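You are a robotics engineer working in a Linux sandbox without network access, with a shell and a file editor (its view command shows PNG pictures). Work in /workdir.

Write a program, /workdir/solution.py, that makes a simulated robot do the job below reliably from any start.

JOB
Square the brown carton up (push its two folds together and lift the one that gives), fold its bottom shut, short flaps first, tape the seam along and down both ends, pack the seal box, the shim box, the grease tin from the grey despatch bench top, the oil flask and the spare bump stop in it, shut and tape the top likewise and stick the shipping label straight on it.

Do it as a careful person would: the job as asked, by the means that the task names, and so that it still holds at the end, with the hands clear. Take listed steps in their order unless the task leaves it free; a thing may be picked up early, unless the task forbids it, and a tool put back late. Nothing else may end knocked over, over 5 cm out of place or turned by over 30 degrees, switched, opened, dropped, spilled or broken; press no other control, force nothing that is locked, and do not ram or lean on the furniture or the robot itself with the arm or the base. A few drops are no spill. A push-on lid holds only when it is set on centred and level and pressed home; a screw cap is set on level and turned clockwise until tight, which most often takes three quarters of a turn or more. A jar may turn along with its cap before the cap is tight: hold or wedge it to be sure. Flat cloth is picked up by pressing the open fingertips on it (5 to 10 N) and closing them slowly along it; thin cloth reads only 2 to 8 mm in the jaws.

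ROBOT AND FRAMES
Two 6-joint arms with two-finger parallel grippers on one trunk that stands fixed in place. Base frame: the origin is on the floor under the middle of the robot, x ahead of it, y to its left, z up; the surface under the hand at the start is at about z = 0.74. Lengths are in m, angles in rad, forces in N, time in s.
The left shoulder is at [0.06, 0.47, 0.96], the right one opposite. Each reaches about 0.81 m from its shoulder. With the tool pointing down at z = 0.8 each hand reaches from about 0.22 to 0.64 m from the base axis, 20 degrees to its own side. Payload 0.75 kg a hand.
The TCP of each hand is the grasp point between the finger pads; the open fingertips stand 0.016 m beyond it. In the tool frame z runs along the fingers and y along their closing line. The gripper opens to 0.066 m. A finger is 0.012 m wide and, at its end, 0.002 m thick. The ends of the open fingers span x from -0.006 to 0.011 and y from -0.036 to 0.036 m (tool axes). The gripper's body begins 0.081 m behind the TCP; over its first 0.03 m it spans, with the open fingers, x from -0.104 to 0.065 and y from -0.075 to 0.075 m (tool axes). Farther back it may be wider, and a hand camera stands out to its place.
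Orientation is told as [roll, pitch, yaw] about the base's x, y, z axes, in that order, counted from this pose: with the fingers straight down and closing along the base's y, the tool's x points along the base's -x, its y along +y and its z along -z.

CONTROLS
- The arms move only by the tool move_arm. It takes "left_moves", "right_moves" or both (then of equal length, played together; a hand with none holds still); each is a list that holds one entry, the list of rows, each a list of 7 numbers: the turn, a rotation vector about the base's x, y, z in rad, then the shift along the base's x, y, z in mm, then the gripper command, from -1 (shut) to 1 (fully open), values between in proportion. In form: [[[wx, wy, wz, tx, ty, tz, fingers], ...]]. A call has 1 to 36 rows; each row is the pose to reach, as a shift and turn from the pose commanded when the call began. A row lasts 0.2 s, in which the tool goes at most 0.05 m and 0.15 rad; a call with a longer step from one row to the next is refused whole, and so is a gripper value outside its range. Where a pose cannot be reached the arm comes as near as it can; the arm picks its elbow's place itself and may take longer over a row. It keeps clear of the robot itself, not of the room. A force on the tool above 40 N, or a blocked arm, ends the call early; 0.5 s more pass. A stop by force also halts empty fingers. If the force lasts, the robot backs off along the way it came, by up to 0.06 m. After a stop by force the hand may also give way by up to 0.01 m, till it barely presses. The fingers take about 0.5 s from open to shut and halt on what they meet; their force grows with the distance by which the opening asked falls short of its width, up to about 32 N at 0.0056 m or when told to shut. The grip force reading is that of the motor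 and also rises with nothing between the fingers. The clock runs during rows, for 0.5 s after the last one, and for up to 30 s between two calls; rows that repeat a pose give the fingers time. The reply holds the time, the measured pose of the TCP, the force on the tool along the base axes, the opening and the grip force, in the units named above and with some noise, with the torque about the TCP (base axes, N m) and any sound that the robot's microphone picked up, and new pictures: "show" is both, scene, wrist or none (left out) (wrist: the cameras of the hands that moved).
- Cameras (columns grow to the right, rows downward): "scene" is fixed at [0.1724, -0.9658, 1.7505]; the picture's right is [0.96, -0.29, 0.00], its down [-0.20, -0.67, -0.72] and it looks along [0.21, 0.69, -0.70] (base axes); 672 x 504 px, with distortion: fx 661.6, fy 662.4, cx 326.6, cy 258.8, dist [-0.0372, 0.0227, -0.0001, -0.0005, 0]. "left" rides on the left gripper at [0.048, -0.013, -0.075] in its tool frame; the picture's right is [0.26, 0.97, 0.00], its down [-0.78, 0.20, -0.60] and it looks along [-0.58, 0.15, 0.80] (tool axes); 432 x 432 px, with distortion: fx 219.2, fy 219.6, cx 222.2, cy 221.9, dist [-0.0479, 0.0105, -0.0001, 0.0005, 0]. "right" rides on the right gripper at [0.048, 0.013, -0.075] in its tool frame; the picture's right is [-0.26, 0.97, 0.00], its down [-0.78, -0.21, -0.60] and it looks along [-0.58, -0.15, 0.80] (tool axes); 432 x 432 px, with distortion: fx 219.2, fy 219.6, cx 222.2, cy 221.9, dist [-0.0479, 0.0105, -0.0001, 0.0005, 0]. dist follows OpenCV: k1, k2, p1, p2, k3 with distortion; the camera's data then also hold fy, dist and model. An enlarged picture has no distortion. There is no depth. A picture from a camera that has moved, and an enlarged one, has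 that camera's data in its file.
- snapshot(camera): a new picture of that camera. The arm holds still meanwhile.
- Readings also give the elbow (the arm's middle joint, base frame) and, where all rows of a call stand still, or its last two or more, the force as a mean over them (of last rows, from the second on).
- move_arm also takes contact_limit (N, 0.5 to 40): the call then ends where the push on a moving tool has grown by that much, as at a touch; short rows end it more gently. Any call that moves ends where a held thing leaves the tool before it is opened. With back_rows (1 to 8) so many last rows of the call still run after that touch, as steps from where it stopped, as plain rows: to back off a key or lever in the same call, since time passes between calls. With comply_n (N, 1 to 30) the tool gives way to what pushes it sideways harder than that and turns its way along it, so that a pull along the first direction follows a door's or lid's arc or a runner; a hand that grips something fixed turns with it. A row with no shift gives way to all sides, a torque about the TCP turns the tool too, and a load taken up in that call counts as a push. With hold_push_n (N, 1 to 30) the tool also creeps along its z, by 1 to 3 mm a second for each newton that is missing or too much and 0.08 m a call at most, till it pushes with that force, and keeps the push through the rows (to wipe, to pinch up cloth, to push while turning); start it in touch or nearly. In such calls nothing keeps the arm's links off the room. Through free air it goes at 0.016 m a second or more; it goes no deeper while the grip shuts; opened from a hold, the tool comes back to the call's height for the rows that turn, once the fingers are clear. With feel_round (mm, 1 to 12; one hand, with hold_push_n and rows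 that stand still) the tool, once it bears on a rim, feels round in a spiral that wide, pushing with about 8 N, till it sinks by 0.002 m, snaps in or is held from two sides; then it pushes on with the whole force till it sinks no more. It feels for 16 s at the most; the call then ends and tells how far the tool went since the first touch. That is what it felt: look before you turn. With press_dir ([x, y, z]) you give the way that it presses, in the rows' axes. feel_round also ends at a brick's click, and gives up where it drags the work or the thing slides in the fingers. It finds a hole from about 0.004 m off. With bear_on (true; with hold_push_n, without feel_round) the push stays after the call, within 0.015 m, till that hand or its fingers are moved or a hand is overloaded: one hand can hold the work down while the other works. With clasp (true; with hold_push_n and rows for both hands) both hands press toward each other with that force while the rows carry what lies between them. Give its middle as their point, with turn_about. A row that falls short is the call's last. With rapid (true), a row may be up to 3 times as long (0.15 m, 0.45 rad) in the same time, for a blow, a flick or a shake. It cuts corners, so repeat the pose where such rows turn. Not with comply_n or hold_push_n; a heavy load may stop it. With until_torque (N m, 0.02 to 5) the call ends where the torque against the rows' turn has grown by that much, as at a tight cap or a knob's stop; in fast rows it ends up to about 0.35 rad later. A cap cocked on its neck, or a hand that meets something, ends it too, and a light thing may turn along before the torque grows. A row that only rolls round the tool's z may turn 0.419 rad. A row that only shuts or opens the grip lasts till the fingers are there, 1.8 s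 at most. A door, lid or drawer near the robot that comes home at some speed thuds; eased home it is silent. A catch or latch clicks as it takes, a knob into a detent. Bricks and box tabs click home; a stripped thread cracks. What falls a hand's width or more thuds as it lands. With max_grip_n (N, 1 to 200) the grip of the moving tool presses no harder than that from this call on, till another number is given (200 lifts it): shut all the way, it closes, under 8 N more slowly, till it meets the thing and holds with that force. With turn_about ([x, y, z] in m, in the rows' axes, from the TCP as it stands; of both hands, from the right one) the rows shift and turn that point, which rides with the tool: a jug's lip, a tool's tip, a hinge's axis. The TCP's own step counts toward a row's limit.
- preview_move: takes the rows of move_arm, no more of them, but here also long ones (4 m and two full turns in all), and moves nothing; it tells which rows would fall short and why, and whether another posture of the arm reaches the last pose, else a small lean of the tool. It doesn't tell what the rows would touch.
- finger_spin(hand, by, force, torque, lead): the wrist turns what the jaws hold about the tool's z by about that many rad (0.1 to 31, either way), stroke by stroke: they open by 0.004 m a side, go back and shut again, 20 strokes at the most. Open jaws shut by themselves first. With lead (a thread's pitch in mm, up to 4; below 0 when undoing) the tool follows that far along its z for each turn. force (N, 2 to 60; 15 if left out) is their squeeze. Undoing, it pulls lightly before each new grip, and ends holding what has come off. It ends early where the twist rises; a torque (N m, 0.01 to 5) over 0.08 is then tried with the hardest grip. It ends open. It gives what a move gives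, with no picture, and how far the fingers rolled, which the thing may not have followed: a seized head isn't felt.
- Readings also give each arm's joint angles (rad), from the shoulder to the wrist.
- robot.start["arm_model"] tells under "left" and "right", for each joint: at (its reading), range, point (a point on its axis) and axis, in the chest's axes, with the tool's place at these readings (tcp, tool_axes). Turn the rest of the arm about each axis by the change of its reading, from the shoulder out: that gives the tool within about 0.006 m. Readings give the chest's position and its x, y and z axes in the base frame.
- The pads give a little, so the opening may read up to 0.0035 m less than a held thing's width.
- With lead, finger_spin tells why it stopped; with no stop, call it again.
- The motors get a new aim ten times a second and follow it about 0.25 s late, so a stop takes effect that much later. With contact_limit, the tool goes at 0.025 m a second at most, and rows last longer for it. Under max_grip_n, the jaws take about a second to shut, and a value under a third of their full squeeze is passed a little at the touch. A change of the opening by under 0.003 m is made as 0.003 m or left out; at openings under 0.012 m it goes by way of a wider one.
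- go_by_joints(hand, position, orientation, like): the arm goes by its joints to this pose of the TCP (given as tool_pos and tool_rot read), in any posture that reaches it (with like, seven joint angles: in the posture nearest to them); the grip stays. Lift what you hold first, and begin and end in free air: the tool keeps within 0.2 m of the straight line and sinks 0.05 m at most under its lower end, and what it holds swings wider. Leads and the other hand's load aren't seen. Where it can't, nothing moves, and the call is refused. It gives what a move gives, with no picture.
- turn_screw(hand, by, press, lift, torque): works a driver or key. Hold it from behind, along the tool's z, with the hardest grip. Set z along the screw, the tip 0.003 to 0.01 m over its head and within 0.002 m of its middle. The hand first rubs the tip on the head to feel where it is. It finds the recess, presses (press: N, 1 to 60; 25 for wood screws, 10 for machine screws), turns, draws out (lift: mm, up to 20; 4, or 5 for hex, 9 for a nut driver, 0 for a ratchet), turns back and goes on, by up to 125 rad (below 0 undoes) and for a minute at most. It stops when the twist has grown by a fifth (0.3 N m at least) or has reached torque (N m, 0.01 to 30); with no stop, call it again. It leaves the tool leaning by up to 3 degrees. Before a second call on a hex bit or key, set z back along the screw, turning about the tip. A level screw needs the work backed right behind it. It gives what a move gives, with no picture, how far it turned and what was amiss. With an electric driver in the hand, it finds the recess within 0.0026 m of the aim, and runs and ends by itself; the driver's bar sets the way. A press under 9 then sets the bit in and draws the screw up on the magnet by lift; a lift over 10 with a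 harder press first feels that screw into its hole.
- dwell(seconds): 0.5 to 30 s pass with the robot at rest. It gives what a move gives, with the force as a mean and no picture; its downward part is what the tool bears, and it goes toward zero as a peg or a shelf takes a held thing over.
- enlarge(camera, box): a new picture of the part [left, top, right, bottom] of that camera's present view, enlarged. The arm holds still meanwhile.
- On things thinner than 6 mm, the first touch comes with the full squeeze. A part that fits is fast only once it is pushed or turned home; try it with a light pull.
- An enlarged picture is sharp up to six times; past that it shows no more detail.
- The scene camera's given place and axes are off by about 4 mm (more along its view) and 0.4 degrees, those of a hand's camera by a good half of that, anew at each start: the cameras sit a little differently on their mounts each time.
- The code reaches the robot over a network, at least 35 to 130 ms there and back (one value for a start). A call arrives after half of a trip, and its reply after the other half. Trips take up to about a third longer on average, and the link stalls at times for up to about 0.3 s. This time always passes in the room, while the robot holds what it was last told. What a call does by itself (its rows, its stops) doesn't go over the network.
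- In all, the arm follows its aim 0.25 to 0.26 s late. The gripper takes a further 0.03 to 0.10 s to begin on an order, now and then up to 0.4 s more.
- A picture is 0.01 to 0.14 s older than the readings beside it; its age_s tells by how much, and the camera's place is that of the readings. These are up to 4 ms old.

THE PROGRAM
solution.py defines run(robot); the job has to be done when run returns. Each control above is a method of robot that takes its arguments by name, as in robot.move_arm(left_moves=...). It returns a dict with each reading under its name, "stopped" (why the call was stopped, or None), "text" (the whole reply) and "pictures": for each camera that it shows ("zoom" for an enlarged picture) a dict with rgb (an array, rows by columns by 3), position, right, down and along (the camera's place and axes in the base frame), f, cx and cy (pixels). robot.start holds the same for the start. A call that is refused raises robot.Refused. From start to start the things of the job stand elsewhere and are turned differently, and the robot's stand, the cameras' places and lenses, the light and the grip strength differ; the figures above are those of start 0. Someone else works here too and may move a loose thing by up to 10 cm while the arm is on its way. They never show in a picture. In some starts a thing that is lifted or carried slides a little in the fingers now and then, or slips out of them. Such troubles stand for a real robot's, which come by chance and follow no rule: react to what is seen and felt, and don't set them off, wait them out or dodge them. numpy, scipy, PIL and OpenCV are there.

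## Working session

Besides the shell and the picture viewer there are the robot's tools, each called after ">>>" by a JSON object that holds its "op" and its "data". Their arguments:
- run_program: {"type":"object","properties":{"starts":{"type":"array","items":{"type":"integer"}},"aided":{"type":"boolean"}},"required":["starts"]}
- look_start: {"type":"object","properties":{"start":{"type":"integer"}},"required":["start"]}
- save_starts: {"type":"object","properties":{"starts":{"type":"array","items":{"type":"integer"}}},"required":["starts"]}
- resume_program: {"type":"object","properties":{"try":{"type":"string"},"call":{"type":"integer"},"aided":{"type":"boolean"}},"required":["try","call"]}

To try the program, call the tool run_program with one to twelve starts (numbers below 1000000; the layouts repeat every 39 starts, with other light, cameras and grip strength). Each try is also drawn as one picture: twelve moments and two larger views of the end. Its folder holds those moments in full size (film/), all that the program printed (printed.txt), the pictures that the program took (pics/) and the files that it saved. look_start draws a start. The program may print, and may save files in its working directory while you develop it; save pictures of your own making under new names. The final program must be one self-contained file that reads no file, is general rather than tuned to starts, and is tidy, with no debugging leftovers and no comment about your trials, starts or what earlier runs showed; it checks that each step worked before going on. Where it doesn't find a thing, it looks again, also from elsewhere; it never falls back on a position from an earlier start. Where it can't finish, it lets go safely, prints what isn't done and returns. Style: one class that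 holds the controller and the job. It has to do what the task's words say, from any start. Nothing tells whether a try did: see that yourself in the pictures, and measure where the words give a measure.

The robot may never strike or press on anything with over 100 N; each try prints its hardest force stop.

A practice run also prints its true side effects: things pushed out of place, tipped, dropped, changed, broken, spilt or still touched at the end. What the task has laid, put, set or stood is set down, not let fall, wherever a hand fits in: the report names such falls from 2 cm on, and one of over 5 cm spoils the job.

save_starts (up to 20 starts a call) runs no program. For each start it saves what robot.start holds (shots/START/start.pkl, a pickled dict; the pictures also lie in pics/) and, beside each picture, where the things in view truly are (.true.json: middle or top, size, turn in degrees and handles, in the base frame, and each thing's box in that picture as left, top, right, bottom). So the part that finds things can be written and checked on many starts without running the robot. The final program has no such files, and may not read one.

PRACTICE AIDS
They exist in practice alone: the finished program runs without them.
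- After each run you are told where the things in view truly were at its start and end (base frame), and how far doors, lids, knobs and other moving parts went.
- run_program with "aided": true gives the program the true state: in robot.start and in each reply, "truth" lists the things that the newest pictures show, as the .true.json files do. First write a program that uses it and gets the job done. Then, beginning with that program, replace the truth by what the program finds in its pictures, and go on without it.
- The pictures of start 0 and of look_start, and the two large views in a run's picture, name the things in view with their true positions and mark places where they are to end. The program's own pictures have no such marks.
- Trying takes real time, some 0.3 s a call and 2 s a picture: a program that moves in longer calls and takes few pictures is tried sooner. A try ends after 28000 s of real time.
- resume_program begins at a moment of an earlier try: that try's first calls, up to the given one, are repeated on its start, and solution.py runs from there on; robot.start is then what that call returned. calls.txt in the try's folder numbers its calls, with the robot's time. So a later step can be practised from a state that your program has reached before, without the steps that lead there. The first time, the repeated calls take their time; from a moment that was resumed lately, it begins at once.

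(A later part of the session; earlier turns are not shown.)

```bash
cd /workdir; wc -l src/*; cat dev/cfg.json
```

```text
   352 src/a_geom.py
   212 src/a_poses.py
   230 src/b_vision.py
   189 src/c_motion.py
   188 src/d_look.py
   244 src/e_bench.py
   272 src/f_carton.py
   133 src/g_tape.py
   147 src/h_job.py
  1967 total
{"fatal":5}
```

```bash
cd /workdir; cat src/a_geom.py src/a_poses.py
```

```text
from contextlib import suppress
from itertools import islice, product

import cv2
import numpy as np
from scipy.ndimage import map_coordinates
from scipy.spatial.transform import Rotation

X, Y, Z = np.eye(3)
DEG = np.pi / 180
CUBE = np.array(list(np.ndindex(2, 2, 2))) * 2.0 - 1
TABLE = 0.74
SIDE = {"left": 1, "right": -1}
CAMERAS = ("left", "right", "scene")
OTHER = {"left": "right", "right": "left"}
RAMP = 0.006 * np.arange(15)
JOINT_LOW = np.array([-3.05, -1.815, 0.035, -3.05, 0.2, -3.05])
JOINT_HIGH = np.array([3.05, 1.22, 3.106, 3.05, 2.199, 3.05])
STIFFNESS = np.array([50, 250, 260, 75, 250, 8.6])
TOOL_DOWN = np.diag([-1.0, 1.0, -1.0])
FINGERTIP = np.array([0.0025, 0.0, 0.016])
FINGER_EDGES = np.array([[0.0104, 0.0412, 0.004], [0.0086, 0.0332, 0.016], [-0.0017, 0.0332, 0.016], [-0.0038, 0.0332, 0.004]])
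FINGER_HULL = np.array([[x, y, z] for z, xs, ys in ((0.018, (-0.004, 0.011), (-0.002, 0.005)), (-0.042, (-0.027, 0.027), (-0.002, 0.03)),
                                                    (-0.068, (-0.027, 0.027), (0, 0.03))) for x in xs for y in ys])
FINGER_BALLS = [(0.001, 0.011, 0.005), (0.004, -0.004, 0.01), (0.007, -0.024, 0.016), (0.011, -0.048, 0.022)]

# Carton: inner length and width, card thickness, and for the long and the short sides the
# crease's distance from the walls' middle and the flap's length.
LENGTH, WIDTH, CARD = 0.24, 0.17, 0.0035
CREASE, FLAP, SLOT = (0.051, 0.047), (0.085, 0.086), 0.004
ON_FLAPS, ON_END = CREASE[0] + FLAP[0], CREASE[0] + CARD
OPEN, SHUT = np.zeros(4), np.full(4, np.pi / 2)
LABEL_Y = 0.038

# Each item's place in the carton, clear of the short flaps' sweep, and the hand's lean (degrees) that lets it in.
SLOTS = {"seal box": ((-0.005, -0.04, 0), 16), "shim box": ((0.08, -0.04, 0), 36), "grease tin": ((-0.005, -0.04, 0.03), 24),
         "oil flask": ((0, 0.04, 0), 10), "spare bump stop": ((0, 0.04, 0.028), 20)}

# The tape gun in its own frame (x along the handle, z along the roll's axle): its roller, and balls that cover it.
ROLLER, GUN_LEAN = np.array([0.1415, -0.05, 0.029]), 53
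AT_END, AT_TOP = LENGTH / 2 + CARD + 0.012, ON_END + 0.012
GUN_BALLS = np.array([[0.036, 0.01, 0.029, 0.056], [*ROLLER, 0.028], [0.1, -0.03, 0.029, 0.03], [-0.14, -0.0165, 0.029, 0.02]])

# Ranges of hue and saturation, and the least brightness against the bench.
COLOURS = {"card": ((24, 42), (0.2, 0.52), 0.15), "tape": ((20, 35.5), (0.53, 0.84), 0.3),
           "orange": ((13, 35), (0.47, 2), 0.3), "red": ((-14, 11), (0.22, 2), 0.4), "green": ((120, 165), (0.17, 2), 0.25),
           "blue": ((208, 236), (0.2, 2), 0.6), "grey": ((-99, 399), (-1, 0.14), 0.66)}

# Patterns of things seen from above. A part is a colour map, a weight, a shape and the holes in that shape;
# a shape is a disc (x, y, radius) or a rectangle (x, y, half length, half width).
BLANK = [("card", 1, (0, 0, 0.205, 0.136)), ("card", -0.7, (0, 0, 0.245, 0.176), (0, 0, 0.205, 0.136))]
BOARD = [("light", 4, (0.006, 0, 0.006, 0.21)), ("light", -3, (-0.006, 0, 0.006, 0.21)), ("grey", 2, (-0.006, 0, 0.006, 0.21)),
         ("light", 1, (0.04, 0, 0.04, 0.21))]


def striped_box(colour, length, width):
    box, stripe = (0, 0, length, width), (0, 0.74 * width, length, 0.26 * width)
    white, around = (0, -0.26 * width, length, 0.74 * width), (0, -0.26 * width - 0.004, length + 0.006, 0.74 * width + 0.002)
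    return [(colour, 1, stripe), (colour, -1, (0, 0.74 * width, length + 0.008, 0.26 * width + 0.008), stripe),
            ("light", 0.7, white), ("light", -0.7, around, box), (colour, -1, around)]


# Things on the bench: half length, half width, height and pattern.
THINGS = {
    "seal box": (0.0375, 0.025, 0.032, striped_box("blue", 0.0375, 0.025)),
    "shim box": (0.0275, 0.02, 0.022, striped_box("red", 0.0275, 0.02)),
    "grease tin": (0.0255, 0.0255, 0.026, [("green", 1.4, (0, 0, 0.0255), (0, 0, 0.019)), ("green", -0.6, (0, 0, 0.011)),
                                           ("green", -0.7, (0, 0, 0.031), (0, 0, 0.0255))]),
    "oil flask": (0.047, 0.022, 0.03, [("blue", 1, (-0.011, 0, 0.036, 0.022), (-0.011, 0, 0.029, 0.015)),
                                       ("blue", -0.5, (-0.011, 0, 0.028, 0.014)), ("dark", 0.3, (0.04, 0, 0.006, 0.009)),
                                       ("blue", -0.5, (-0.011, 0, 0.042, 0.028), (-0.011, 0, 0.036, 0.022))]),
    "spare bump stop": (0.022, 0.022, 0.04, [("orange", 1, (0, 0, 0.019), (0, 0, 0.007)), ("orange", -0.6, (0, 0, 0.03), (0, 0, 0.022)),
                                             ("light", -0.1, (0, 0, 0.006)), ("light", 0.1, (0, 0, 0.018), (0, 0, 0.007)),
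                                             ("dark", 0.3, (0, 0, 0.006)), ("dark", -0.3, (0, 0, 0.018), (0, 0, 0.007))]),
    "label": (0.057, 0.038, 0.075, [("light", 1.3, (0, 0, 0.057, 0.038), (0, 0, 0.05, 0.031)),
                                    ("light", -1.3, (0, 0, 0.064, 0.045), (0, 0, 0.057, 0.038)),
                                    ("dark", 0.4, (0.025, 0, 0.056, 0.058), (0, 0, 0.06, 0.04))]),
    "tape gun": (0.1535, 0.0625, 0.05, [("red", 0.5, (0.036, 0.01, 0.037)), ("red", -0.4, (0.036, 0.01, 0.05), (0.036, 0.01, 0.038)),
                                        ("red", 0.7, (-0.089, -0.0165, 0.064, 0.0105)),
                                        ("red", -0.7, (-0.093, -0.0165, 0.068, 0.018), (-0.089, -0.0165, 0.064, 0.0105))]),
}


class Trouble(Exception):
    """A step of the job cannot be finished."""


# ---------------------------------------------------------------- geometry


def rot(vector):
    return cv2.Rodrigues(np.asarray(vector, float))[0]


def rotvec(matrix):
    return Rotation.from_matrix(matrix[:3, :3]).as_rotvec()


def unit(vector):
    return np.asarray(vector, float) / np.linalg.norm(vector)


def wrap(angle, period=2 * np.pi):
    return (angle + period / 2) % period - period / 2


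def heading(angle):
    return np.array([np.cos(angle), np.sin(angle), 0.0])


def bearing(vector):
    return np.arctan2(vector[1], vector[0])


def pose(position=(0, 0, 0), axes=np.eye(3)):
    result = np.eye(4)
    result[:3, :3], result[:3, 3] = axes, position
    return result


def inverse(frame):
    return pose(-frame[:3, :3].T @ frame[:3, 3], frame[:3, :3].T)


def apply(frame, points):
    return np.asarray(points, float) @ frame[:3, :3].T + frame[:3, 3]


def shifted(frame, step):
    return pose(step) @ frame


def turned(frame, vector, about):
    return pose(about - rot(vector) @ about, rot(vector)) @ frame


def nudged(frame, change):
    """The frame shifted by change[:3] and turned in its place by change[3:]."""
    return pose(frame[:3, 3] + change[:3], rot(change[3:]) @ frame[:3, :3])


def difference(start, end):
    return np.r_[end[:3, 3] - start[:3, 3], rotvec(end[:3, :3] @ start[:3, :3].T)]


def blend(start, end, share):
    return nudged(start, difference(start, end) * share)


def axes(z, x):
    """Axes with z as given and x as near as can be to the given one."""
    z = unit(z)
    x = unit(x - z * np.dot(x, z))
    return np.c_[x, np.cross(z, x), z]


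def tip_pose(point, z, x):
    """Tool pose with the middle between the fingertips at point."""
    return pose(point, axes(z, x)) @ pose(-FINGERTIP)


def slope(towards, angle):
    """Direction that runs along towards and dips by angle."""
    return np.cos(angle) * unit(towards) - np.sin(angle) * Z


# ---------------------------------------------------------------- arms


def shoulder(hand):
    return np.array([0.06, 0.47 * SIDE[hand], 0.96])


def chain(hand, joints):
    """Tool pose, elbow and wrist for the six joint angles."""
    turn = -SIDE[hand] * Z
    upper = rot(turn * joints[0]) @ rot(Y * joints[1])
    fore = upper @ rot(Y * joints[2])
    tool = fore @ rot(turn * joints[3]) @ rot(Y * joints[4]) @ rot(turn * joints[5])
    elbow = shoulder(hand) + upper @ [0.06, 0, 0.3]
    wrist = elbow + 0.3 * fore[:, 2]
    return pose(wrist + 0.2 * tool[:, 2], tool), elbow, wrist


def forward(hand, joints):
    return chain(hand, joints)[0]


def lag(hand, joints, way):
    """How far the soft joints trail their command, by weight and by friction, when turning that way."""

    def height(angles):
        tool, elbow, wrist = chain(hand, angles)
        return 0.3 * elbow[2] + 0.3 * wrist[2] + 0.4 * tool[2, 3]

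    weight = np.array([height(joints + step) - height(joints) for step in 1e-4 * np.eye(6)]) / 1e-4
    friction = np.abs(weight) * [0, 0.029, 0.022, 0.02, 0, 0] + [0.0022, 0.0028, 0.003, 0.002, 0.004, 0.002]
    return weight * [0, 0.052, 0.037, 0.1, 0.04, 0] + way * friction


def joints_for(hand, frame, near=np.zeros(6)):
    """Joint angles for a tool pose that follow on from near, and their margin (below 0: out of reach).

    The wrist is always bent the same way, so that it never has to pass through straight.
    """
    sign = -SIDE[hand]
    wrist = frame[:3, 3] - 0.2 * frame[:3, 2] - shoulder(hand)
    upper, crook, reach = np.hypot(0.06, 0.3), np.arctan2(0.06, 0.3), np.linalg.norm(wrist)
    bend = np.arccos(np.clip((reach**2 - upper**2 - 0.09) / (0.6 * upper), -1, 1))
    lean = np.arctan2(np.hypot(*wrist[:2]), wrist[2]) - np.arctan2(0.3 * np.sin(bend), upper + 0.3 * np.cos(bend))
    rest = (rot(Z * bearing(wrist)) @ rot(Y * (lean + bend))).T @ frame[:3, :3]
    joints = np.array([sign * bearing(wrist), lean - crook, bend + crook, sign * bearing(rest[:, 2]),
                       np.arccos(np.clip(rest[2, 2], -1, 1)), sign * bearing(rest[2] * [-1, 1, 0])])
    joints[[3, 5]] = near[[3, 5]] + wrap(joints[[3, 5]] - near[[3, 5]])
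    return joints, min((joints - JOINT_LOW).min(), (JOINT_HIGH - joints).min(), 10 * (0.603 - reach))


def pressed(hand, frame, force, point=FINGERTIP):
    """The pose to aim at so that the soft arm, held up at frame, pushes with this force at a point of the tool."""
    joints = joints_for(hand, frame)[0]
    levers = [apply(forward(hand, joints + step), point) - apply(frame, point) for step in 1e-4 * np.eye(6)]
    return forward(hand, joints + np.array(levers) @ force / 1e-4 / STIFFNESS)


def leaned(hand, frame):
    """The pose, leaned about its TCP towards the shoulder as far as the arm's length asks."""
    for _ in range(45):
        if np.linalg.norm(apply(frame, -0.2 * Z) - shoulder(hand)) <= 0.585 and joints_for(hand, frame)[0][1] < 1.17:
            break
        frame = nudged(frame, np.r_[0, 0, 0, 2 * DEG * unit(np.cross(shoulder(hand) - frame[:3, 3], frame[:3, 2]))])
    return frame


def room(hand, frames):
    """The arm's least margin on a way through these poses."""
    joints, least = joints_for(hand, frames[0])
    for start, end in zip(frames, frames[1:]):
        for share in (0.25, 0.5, 0.75, 1):
            joints, margin = joints_for(hand, blend(start, end, share), joints)
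            least = min(least, margin)
    return least


def arm_balls(hand, joints, opening=0.066, load=()):
    """Middles and radii of balls that cover the fingers, what they hold, the hand and the forearm."""
    tool, elbow, wrist = chain(hand, joints)
    balls = [*load, [0.052, 0, -0.08, 0.022], [-0.095, 0, -0.113, 0.028], [-0.055, 0, -0.113, 0.028],
             [-0.012, 0, -0.115, 0.034], [0, 0, -0.17, 0.034], [0, 0, -0.21, 0.042]]
    for y in (-1, 1):
        balls += [[0.0025, y * (opening / 2 + out), z, radius] for out, z, radius in FINGER_BALLS]
        balls += [[0, y * 0.062, -0.082, 0.02], [0, y * 0.025, -0.082, 0.02]]
    balls = np.array(balls)
    return np.r_[apply(tool, balls[:, :3]), np.linspace(wrist, elbow, 7)[1:]], np.r_[balls[:, 3], [0.045] * 6]


def block_gap(block, points):
    """Distances of points from a block (its frame and half sizes), below 0 inside it."""
    beyond = np.abs(apply(inverse(block[0]), points)) - block[1]
    return np.linalg.norm(np.maximum(beyond, 0), axis=-1) + np.minimum(beyond.max(axis=-1), 0)


def board(foot, half_width):
    """The block behind the face of the leaflet's board, which leans back from its foot."""
    return foot @ pose(axes=rot(Y * 36 * DEG)) @ pose([0.15, 0, 0.165]), [0.15, half_width, 0.165]


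# ---------------------------------------------------------------- carton


def carton_panels(frame, corner=np.pi / 2, flaps=np.zeros(8)):
    """Middles, axes and half sizes of the four walls, the four upper and the four lower flaps.

    The frame lies in the middle of the walls, x along the long ones and z along the creases between
    them. Each group runs -y, +x, +y, -x. Corner is the angle between the walls, 0 when flat.
    """
    across = np.array([np.cos(corner), np.sin(corner), 0.0])
    middles, turns, halves = np.zeros((12, 3)), np.zeros((12, 3, 3)), np.zeros((12, 3))
    for i in range(4):
        sign, short = (1 if i < 2 else -1), i % 2
        along, size = (sign * across, WIDTH) if short else (sign * X, LENGTH)
        foot = sign * X * LENGTH / 2 if short else -sign * across * WIDTH / 2
        out = np.array([along[1], -along[0], 0.0])
        middles[i], turns[i], halves[i] = foot + out * CARD / 2, [along, Z, out], [size / 2, CREASE[short], CARD / 2]
        for k, up in ((4 + i, Z), (8 + i, -Z)):
            cos, sin = np.cos(flaps[k - 4]), np.sin(flaps[k - 4])
            run, face = cos * up - sin * out, cos * out + sin * up
            middles[k] = foot + up * CREASE[short] + run * FLAP[short] / 2 + face * CARD / 2
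            turns[k], halves[k] = [along, run, face], [size / 2 - SLOT, FLAP[short] / 2, CARD / 2]
    return apply(frame, middles), turns @ frame[:3, :3].T, halves


def lying(fold, corner):
    """The carton's frame when it lies on a long wall whose left fold is at this frame on the bench."""
    return fold @ pose([(LENGTH + WIDTH * np.cos(corner)) / 2, 0, CARD + WIDTH / 2 * np.sin(corner)], np.c_[X, Z, -Y])


def standing(x, y, turn, height):
    return pose([x, y, TABLE + height], rot(Z * turn))


def corners(boxes):
    middles, turns, halves = boxes
    return middles[:, None] + (CUBE * halves[:, None]) @ turns


def grounded(frame, corner, flaps):
    """The carton's frame, raised or lowered until the carton rests on the bench."""
    return shifted(frame, (TABLE - corners(carton_panels(frame, corner, flaps))[..., 2].min()) * Z)


def carton_block(frame, corner, flaps):
    points = corners(carton_panels(np.eye(4), corner, flaps)).reshape(-1, 3)
    return frame @ pose((points.max(axis=0) + points.min(axis=0)) / 2), np.ptp(points, axis=0) / 2


def carton_points(frame, corner=np.pi / 2, flaps=np.zeros(8)):
    """Points spread over all the carton's panels."""
    middles, turns, halves = carton_panels(frame, corner, flaps)
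    spots = np.array([[x, y, 0] for x in np.linspace(-1, 1, 7) for y in (-1, 0, 1)])
    return (middles[:, None] + (spots * halves[:, None]) @ turns).reshape(-1, 3)


def thing_block(name, place):
    """The block that a thing takes up, mirrored into the bench; the label's block is that of its feeder."""
    length, width, height, _ = THINGS[name]
    if name == "label":
        return place @ pose(0.0135 * X), np.array([0.072, 0.062, height])
    return place, np.array([length, width, height])


def tape_boxes(gun):
    """Middles, axes and half sizes of boxes that make up the gun's roll and the tape that runs to its roller."""
    frames = [gun @ pose([0.036, 0.01, 0.029], rot(Z * angle)) for angle in np.arange(6) * np.pi / 6]
    frames = np.array(frames + [gun @ pose([0.106, -0.011, 0.029], rot(-Z * 62 * DEG)), gun @ pose(ROLLER)])
    halves = [[0.0516, 0.0138, 0.024]] * 6 + [[0.052, 0.001, 0.024], [0.011, 0.011, 0.024]]
    return frames[:, :3, 3], frames[:, :3, :3].transpose(0, 2, 1), np.array(halves)


def thing_balls(name):
    """Balls that cover a thing, in its own frame."""
    length, width, height, _ = THINGS[name]
    return GUN_BALLS if name == "tape gun" else [[x * (length - width), 0, height / 2, 1.3 * width] for x in (-1, 1)]


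def beyond(aim, reached, wanted):
    """An aim on the bench, corrected by a limited part of what was missed."""
    return slid(aim, np.clip(0.8 * difference(reached, wanted)[[0, 1, 5]], [-0.02, -0.02, -0.12], [0.02, 0.02, 0.12]))


def slid(frame, change):
    """The frame shifted over the bench by change[:2] and turned about the upright by change[2]."""
    return nudged(frame, np.r_[change[:2], 0, 0, 0, change[2]])
# ---------------------------------------------------------------- poses of the hands at work


def at_left_fold(fold, x, z, dip):
    """The left fingertips on the bench as a stop for the flat carton's left fold."""
    return fold @ tip_pose([x - 0.006 * np.sin(dip), 0, z + 0.006 * np.cos(dip)], slope(X, dip), X)


def at_right_fold(fold, corner, gap, lift=0.0):
    """The right fingertips against the right fold, which has risen with the walls."""
    spot = [LENGTH + WIDTH * np.cos(corner) + gap + 0.0035, 0, WIDTH * np.sin(corner) + lift + 0.0035]
    return fold @ tip_pose(spot, slope(-X, 45 * DEG), -Z)


def hooked(fold, corner, push=0.0, lift=0.0):
    """The right hand with one finger on either side of the risen fold."""
    dip = 68 * DEG
    spot = np.array([LENGTH + WIDTH * np.cos(corner) - 0.066 / np.sin(dip) - push, 0, 2 * CARD + WIDTH * np.sin(corner) + lift])
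    return fold @ tip_pose(spot + 0.033 * np.array([np.sin(dip), 0, -np.cos(dip)]), slope(-X, dip), -Y)


def on_blank(hand, fold, x=None):
    """An open hand on top of the flat carton, at its own end unless x is given."""
    x = {"left": 0.045, "right": 0.33}[hand] if x is None else x
    return leaned(hand, fold @ tip_pose([x, 0, 0.015], slope([SIDE[hand], 0.6, 0], 68 * DEG), -Z))


def at_end_wall(hand, carton, spot, tilt, gap=0.0, roll=1):
    """Open fingertips on the hand's own end wall, in line with a spot inside the carton."""
    reach = LENGTH / 2 + CARD + gap + 0.006 * abs(np.sin(tilt))
    return carton @ tip_pose(spot - SIDE[hand] * reach * X, slope(SIDE[hand] * X, tilt), -roll * Z)


def standing_up(tube):
    """The way of the lying carton onto its far flaps, and the spot to hold it by."""
    way = [tube]
    for angle in np.linspace(0, np.pi / 2, 7):
        frame = tube @ pose(axes=rot(-X * angle))
        frame[2, 3] = TABLE + (WIDTH / 2 + CARD) * np.cos(angle) + ON_FLAPS * np.sin(angle)
        way.append(shifted(frame, 0.02 * Z))
    return way + [frame], np.array([0, 0.028, 0.02])


def turning_over(start, end):
    """The way of the carton from its open flaps onto its shut end, rolling in the air, and the spot to hold it by."""
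    middle = shifted(end, (TABLE + 0.185 - end[2, 3]) * Z)
    rolled = round(np.arctan2(start[2, 1], start[2, 2]) / (np.pi / 2)) * 90
    way = [start, shifted(start, 0.02 * Z)] + [middle @ pose(axes=rot(X * roll * DEG)) for roll in range(rolled, 181, 18)]
    end = end @ pose(axes=rot(X * np.pi))
    return way + [blend(way[-1], shifted(end, 0.015 * Z), share) for share in (0.33, 0.67, 1)] + [end], -0.02 * Z


def on_flap(side, angle, radius, lean, press=0.0):
    """A spot on the outer face of an upper flap (0 to 3), and a tool's z and x there."""
    out, short = heading((side - 1) * np.pi / 2), side % 2
    z, x = -np.sin(lean) * out - np.cos(lean) * Z, np.sin(lean) * Z - np.cos(lean) * out
    run, face = np.cos(angle) * Z - np.sin(angle) * out, np.cos(angle) * out + np.sin(angle) * Z
    crease = out * (LENGTH if short else WIDTH) / 2 + Z * CREASE[short]
    return crease + radius * run + face * (CARD + 0.006 * abs(x @ face) - press), z, x


def round_flap(hand, carton, angle=0.0, back=0.0):
    """The hand round its own end of the upright long flap that is nearer to the robot."""
    spot = on_flap(0, angle, 0.04, 0, CARD / 2)[0] - 0.09 * SIDE[hand] * X
    return carton @ tip_pose(spot, rot(-X * angle) @ slope(SIDE[hand] * X, 58 * DEG), -Z) @ pose(-back * Z)


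def on_lid(hand, carton):
    """An open hand on top of the shut carton."""
    x, towards = {"left": (-0.106, -5), "right": (0.098, 155)}[hand]
    return carton @ tip_pose([x, 0, ON_END + 0.003], slope(heading(towards * DEG), 65 * DEG), -Z)


def inside_long_flap(hand, carton, degrees, rise=0.0):
    """The shut left hand against the inner face of the nearer long flap, the right hand against the farther one."""
    apart, radius = np.interp(degrees, [5, 25], [0, 0.02]), np.interp(degrees, [30, 65], [0.066, 0.082])
    spot = on_flap(1 - SIDE[hand], degrees * DEG, radius, 0, CARD + 0.005)[0] + [-apart * SIDE[hand], 0, rise]
    return leaned(hand, carton @ tip_pose(spot, slope(SIDE[hand] * X, 68 * DEG), -Z))


def on_short_flap(hand, carton, degrees, press=0.0):
    """The shut hand on its short flap, tilted so that its rail slips in between the long flaps, and rolled off the wrist's stop."""

    def at(degrees, roll):
        radius, lean = np.interp(degrees, [100, 150], [0.058, 0.066]), np.interp(degrees, [105, 150], [18, 0]) * DEG
        spot, z, x = on_flap(2 + SIDE[hand], degrees * DEG, radius, lean, press)
        tilt = rot(X * 25 * DEG)
        return carton @ tip_pose(spot + 0.035 * Y, tilt @ z, tilt @ rot(z * roll) @ x)

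    wrist = joints_for(hand, at(130, 0))[0][5]
    return at(degrees, SIDE[hand] * np.sign(wrist) * (abs(wrist) > 2.6) * 40 * DEG)


def bending(side, carton, degrees, rest):
    """The force that bends an upper flap so far from the angle at which it rests."""
    face = np.cos(degrees * DEG) * heading((side - 1) * np.pi / 2) + np.sin(degrees * DEG) * Z
    return -np.interp(degrees - rest, [0, 12, 40], [0, 2.4, 3.8]) * carton[:3, :3] @ face


def on_long_flap(hand, carton, degrees, press=0.0):
    """The shut right hand on its long flap; the open left hand on its own, and at last astride the seam."""
    angle = degrees * DEG
    if hand == "right":
        spot, z, _ = on_flap(0, angle, 0.056, 12 * DEG, press + 0.004 * np.cos(angle))
        return carton @ tip_pose(spot + 0.005 * X, rot(Y * 25 * DEG) @ z, -X)
    roll = rot(-X * np.interp(degrees, [0, 55, 90], [5, 25, 0]) * DEG)
    spot = on_flap(2, angle, 0.054, 0, press)[0] - 0.006 * np.cos(angle) * np.array([0, np.cos(angle), np.sin(angle)])
    return carton @ pose(spot - 0.026 * X - 0.033 * roll[:, 1], roll @ axes(slope(X, 53 * DEG), -Z)) @ pose(-FINGERTIP)


def beside_seam(carton, press):
    """The left hand on the shut carton, clear of the tape gun's track."""
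    return carton @ tip_pose([-0.03, 0.064, ON_END + 0.003 - press], slope(-Y, 55 * DEG), -Y)


def gun_frame(carton, x, z, dip):
    """The tape gun in the seam's plane with its roller at x, z of the carton, pointing along the seam and dipping."""
    return carton @ pose([x, 0, z], axes(-Y, slope(X, dip * DEG))) @ pose(-ROLLER)


def gun_grasp(lean, x=-0.042, z=0.025):
    """The tool across the handle, in the tape gun's frame."""
    return pose([x, -0.0165, z], axes(slope(X, (90 - lean) * DEG), X))


def hand_axes(lean, tilt):
    """A tool that points down, leans back about its closing line and tilts sideways (degrees)."""
    return rot(X * tilt * DEG) @ axes(slope(X, (90 - lean) * DEG), -X)


def into_slot(carton, name, held=None):
    """The way of the tool down to an item's place in the carton, for an item held at that frame of the tool.

    The hand is tilted and weaves, so that the fingers, the low and the high end of its rail pass the flaps' edges in turn.
    """
    (x, y, z), lean = SLOTS[name]
    turn, half = hand_axes(lean, 24 * np.sign(y)), np.array(THINGS[name][:3]) * [1, 1, 0.5]
    held = pose(FINGERTIP, hand_axes(lean, 0).T) @ pose(-half[2] * Z) if held is None else held
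    points = apply(held, CUBE * half + half[2] * Z) @ turn.T
    end = np.array([x - points[:, 0].mean(), y - turn[1] @ FINGERTIP, z + 0.002 - CREASE[1] - points[:, 2].min()])
    rail = ON_FLAPS + 0.083 * turn[2, 2]
    weave = [(-0.01, ON_FLAPS + 0.06), (-0.01, ON_FLAPS + 0.015), (0.011, rail + 0.058), (0.011, rail + 0.022),
             (-0.011, rail + 0.002), (-0.011, rail - 0.036), (0, end[2] + 0.008), (0, end[2])]
    return [carton @ pose([end[0], end[1] + aside * np.sign(y), max(height, end[2])], turn) for aside, height in weave]


def pinching(frame, point, dip, swing):
    """A hand with one finger under and one over a sheet that slopes by dip, swung aside in that plane (degrees)."""
    return frame @ pose(point, axes(slope(X, dip * DEG), Y) @ rot(Y * swing * DEG)) @ pose(-FINGERTIP)


def peeling(label, swing):
    """The left hand's way to the label's edge that overhangs the feeder, and up from there."""
    return [pinching(label, [x, 0, z], 20, swing) for x, z in ((-0.085, 0.075), (-0.045, 0.075), (-0.055, 0.095), (-0.075, 0.155))]


def laying(carton, swing):
    """The left hand's way down to the carton with the drooping label, and away from it."""
    stations = (-0.029, 0.14), (-0.029, 0.09), (-0.029, 0.06), (-0.037, 0.04), (-0.044, 0.02), (-0.047, 0.008), (-0.073, 0.014), (-0.13, 0.06)
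    return [pinching(carton, [x, LABEL_Y, ON_END + z], 25, swing) for x, z in stations]


def dabbing(carton, x, y, z):
    """The shut right hand over a spot of the label."""
    return carton @ tip_pose([x, LABEL_Y + y, ON_END + z], slope([-0.3, 1, 0], 65 * DEG), X)


# ---------------------------------------------------------------- the room that the work needs


def sweep(poses, points):
    """Middles and radii of balls that cover these hand poses and carton points, and the arms' least margin."""
    middles, radii, least = [np.reshape(points, (-1, 3))], [np.full(np.size(points) // 3, 0.005)], np.inf
    for hand, frame in poses:
        joints, margin = joints_for(hand, frame)
        balls = arm_balls(hand, joints)
        middles, radii, least = middles + [balls[0]], radii + [balls[1]], min(least, margin)
    return np.concatenate(middles), np.concatenate(radii), least


def clasps(frames, spot, tilt):
    return [(hand, at_end_wall(hand, frame, spot, tilt * DEG, 0.03, -1)) for frame in frames for hand in SIDE]


def squaring(fold):
    poses = [("left", at_left_fold(fold, -0.01, 0, dip * DEG)) for dip in (51, 66)] + [("left", on_blank("left", fold))]
    poses += [("right", at_right_fold(fold, 0, 0.015)), ("right", hooked(fold, 20 * DEG, -0.02)), ("right", hooked(fold, 135 * DEG, -0.02))]
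    way, spot = standing_up(lying(fold, np.pi / 2))
    poses += [(hand, on_short_flap(hand, way[-1], degrees)) for hand in SIDE for degrees in (0, 150)]
    points = [carton_points(lying(fold, corner), corner) for corner in np.array([2, 135]) * DEG]
    return sweep(poses + clasps(way[::2], spot, 0) + clasps(way[-1:], spot, 20), points)


def taping(place):
    poses, held, low = [], gun_grasp(GUN_LEAN), shifted(place, (TABLE + ON_END - place[2, 3]) * Z)
    for carton in (low, shifted(low, FLAP[0] * Z - CARD * Z)):
        poses += [(hand, round_flap(hand, carton)) for hand in SIDE]
        poses += [(hand, on_long_flap(hand, carton, degrees)) for hand in SIDE for degrees in (0, 55, 90)]
        poses += [("left", beside_seam(carton, 0)), ("right", gun_frame(carton, 0.14, 0, 90) @ held)]
        poses += [("right", gun_frame(carton, x, z, dip) @ held) for x, z, dip in ((0.14, 0.1, 90), (-0.15, 0, 35), (-0.16, 0, 56))]
    gun = [apply(gun_frame(low, x, 0, dip), GUN_BALLS[:, :3] + [0.02, 0.04, 0]) for x, dip in ((0.14, 90), (-0.16, 56))]
    return sweep(poses, np.concatenate([carton_points(low, flaps=np.r_[OPEN, SHUT]), *gun]))


def packing(place):
    carton = shifted(place, (TABLE + ON_END - place[2, 3]) * Z)
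    poses = [("left", frame) for name in SLOTS for frame in into_slot(carton, name)[3::4]]
    poses += [(hand, on_short_flap(hand, carton, degrees)) for hand in SIDE for degrees in (0, 150)]
    way, spot = turning_over(carton, carton)
    return sweep(poses + clasps(way[-1:], spot, -25) + clasps(way[7:8], spot, 0), carton_points(carton, flaps=np.r_[OPEN, SHUT]))
```

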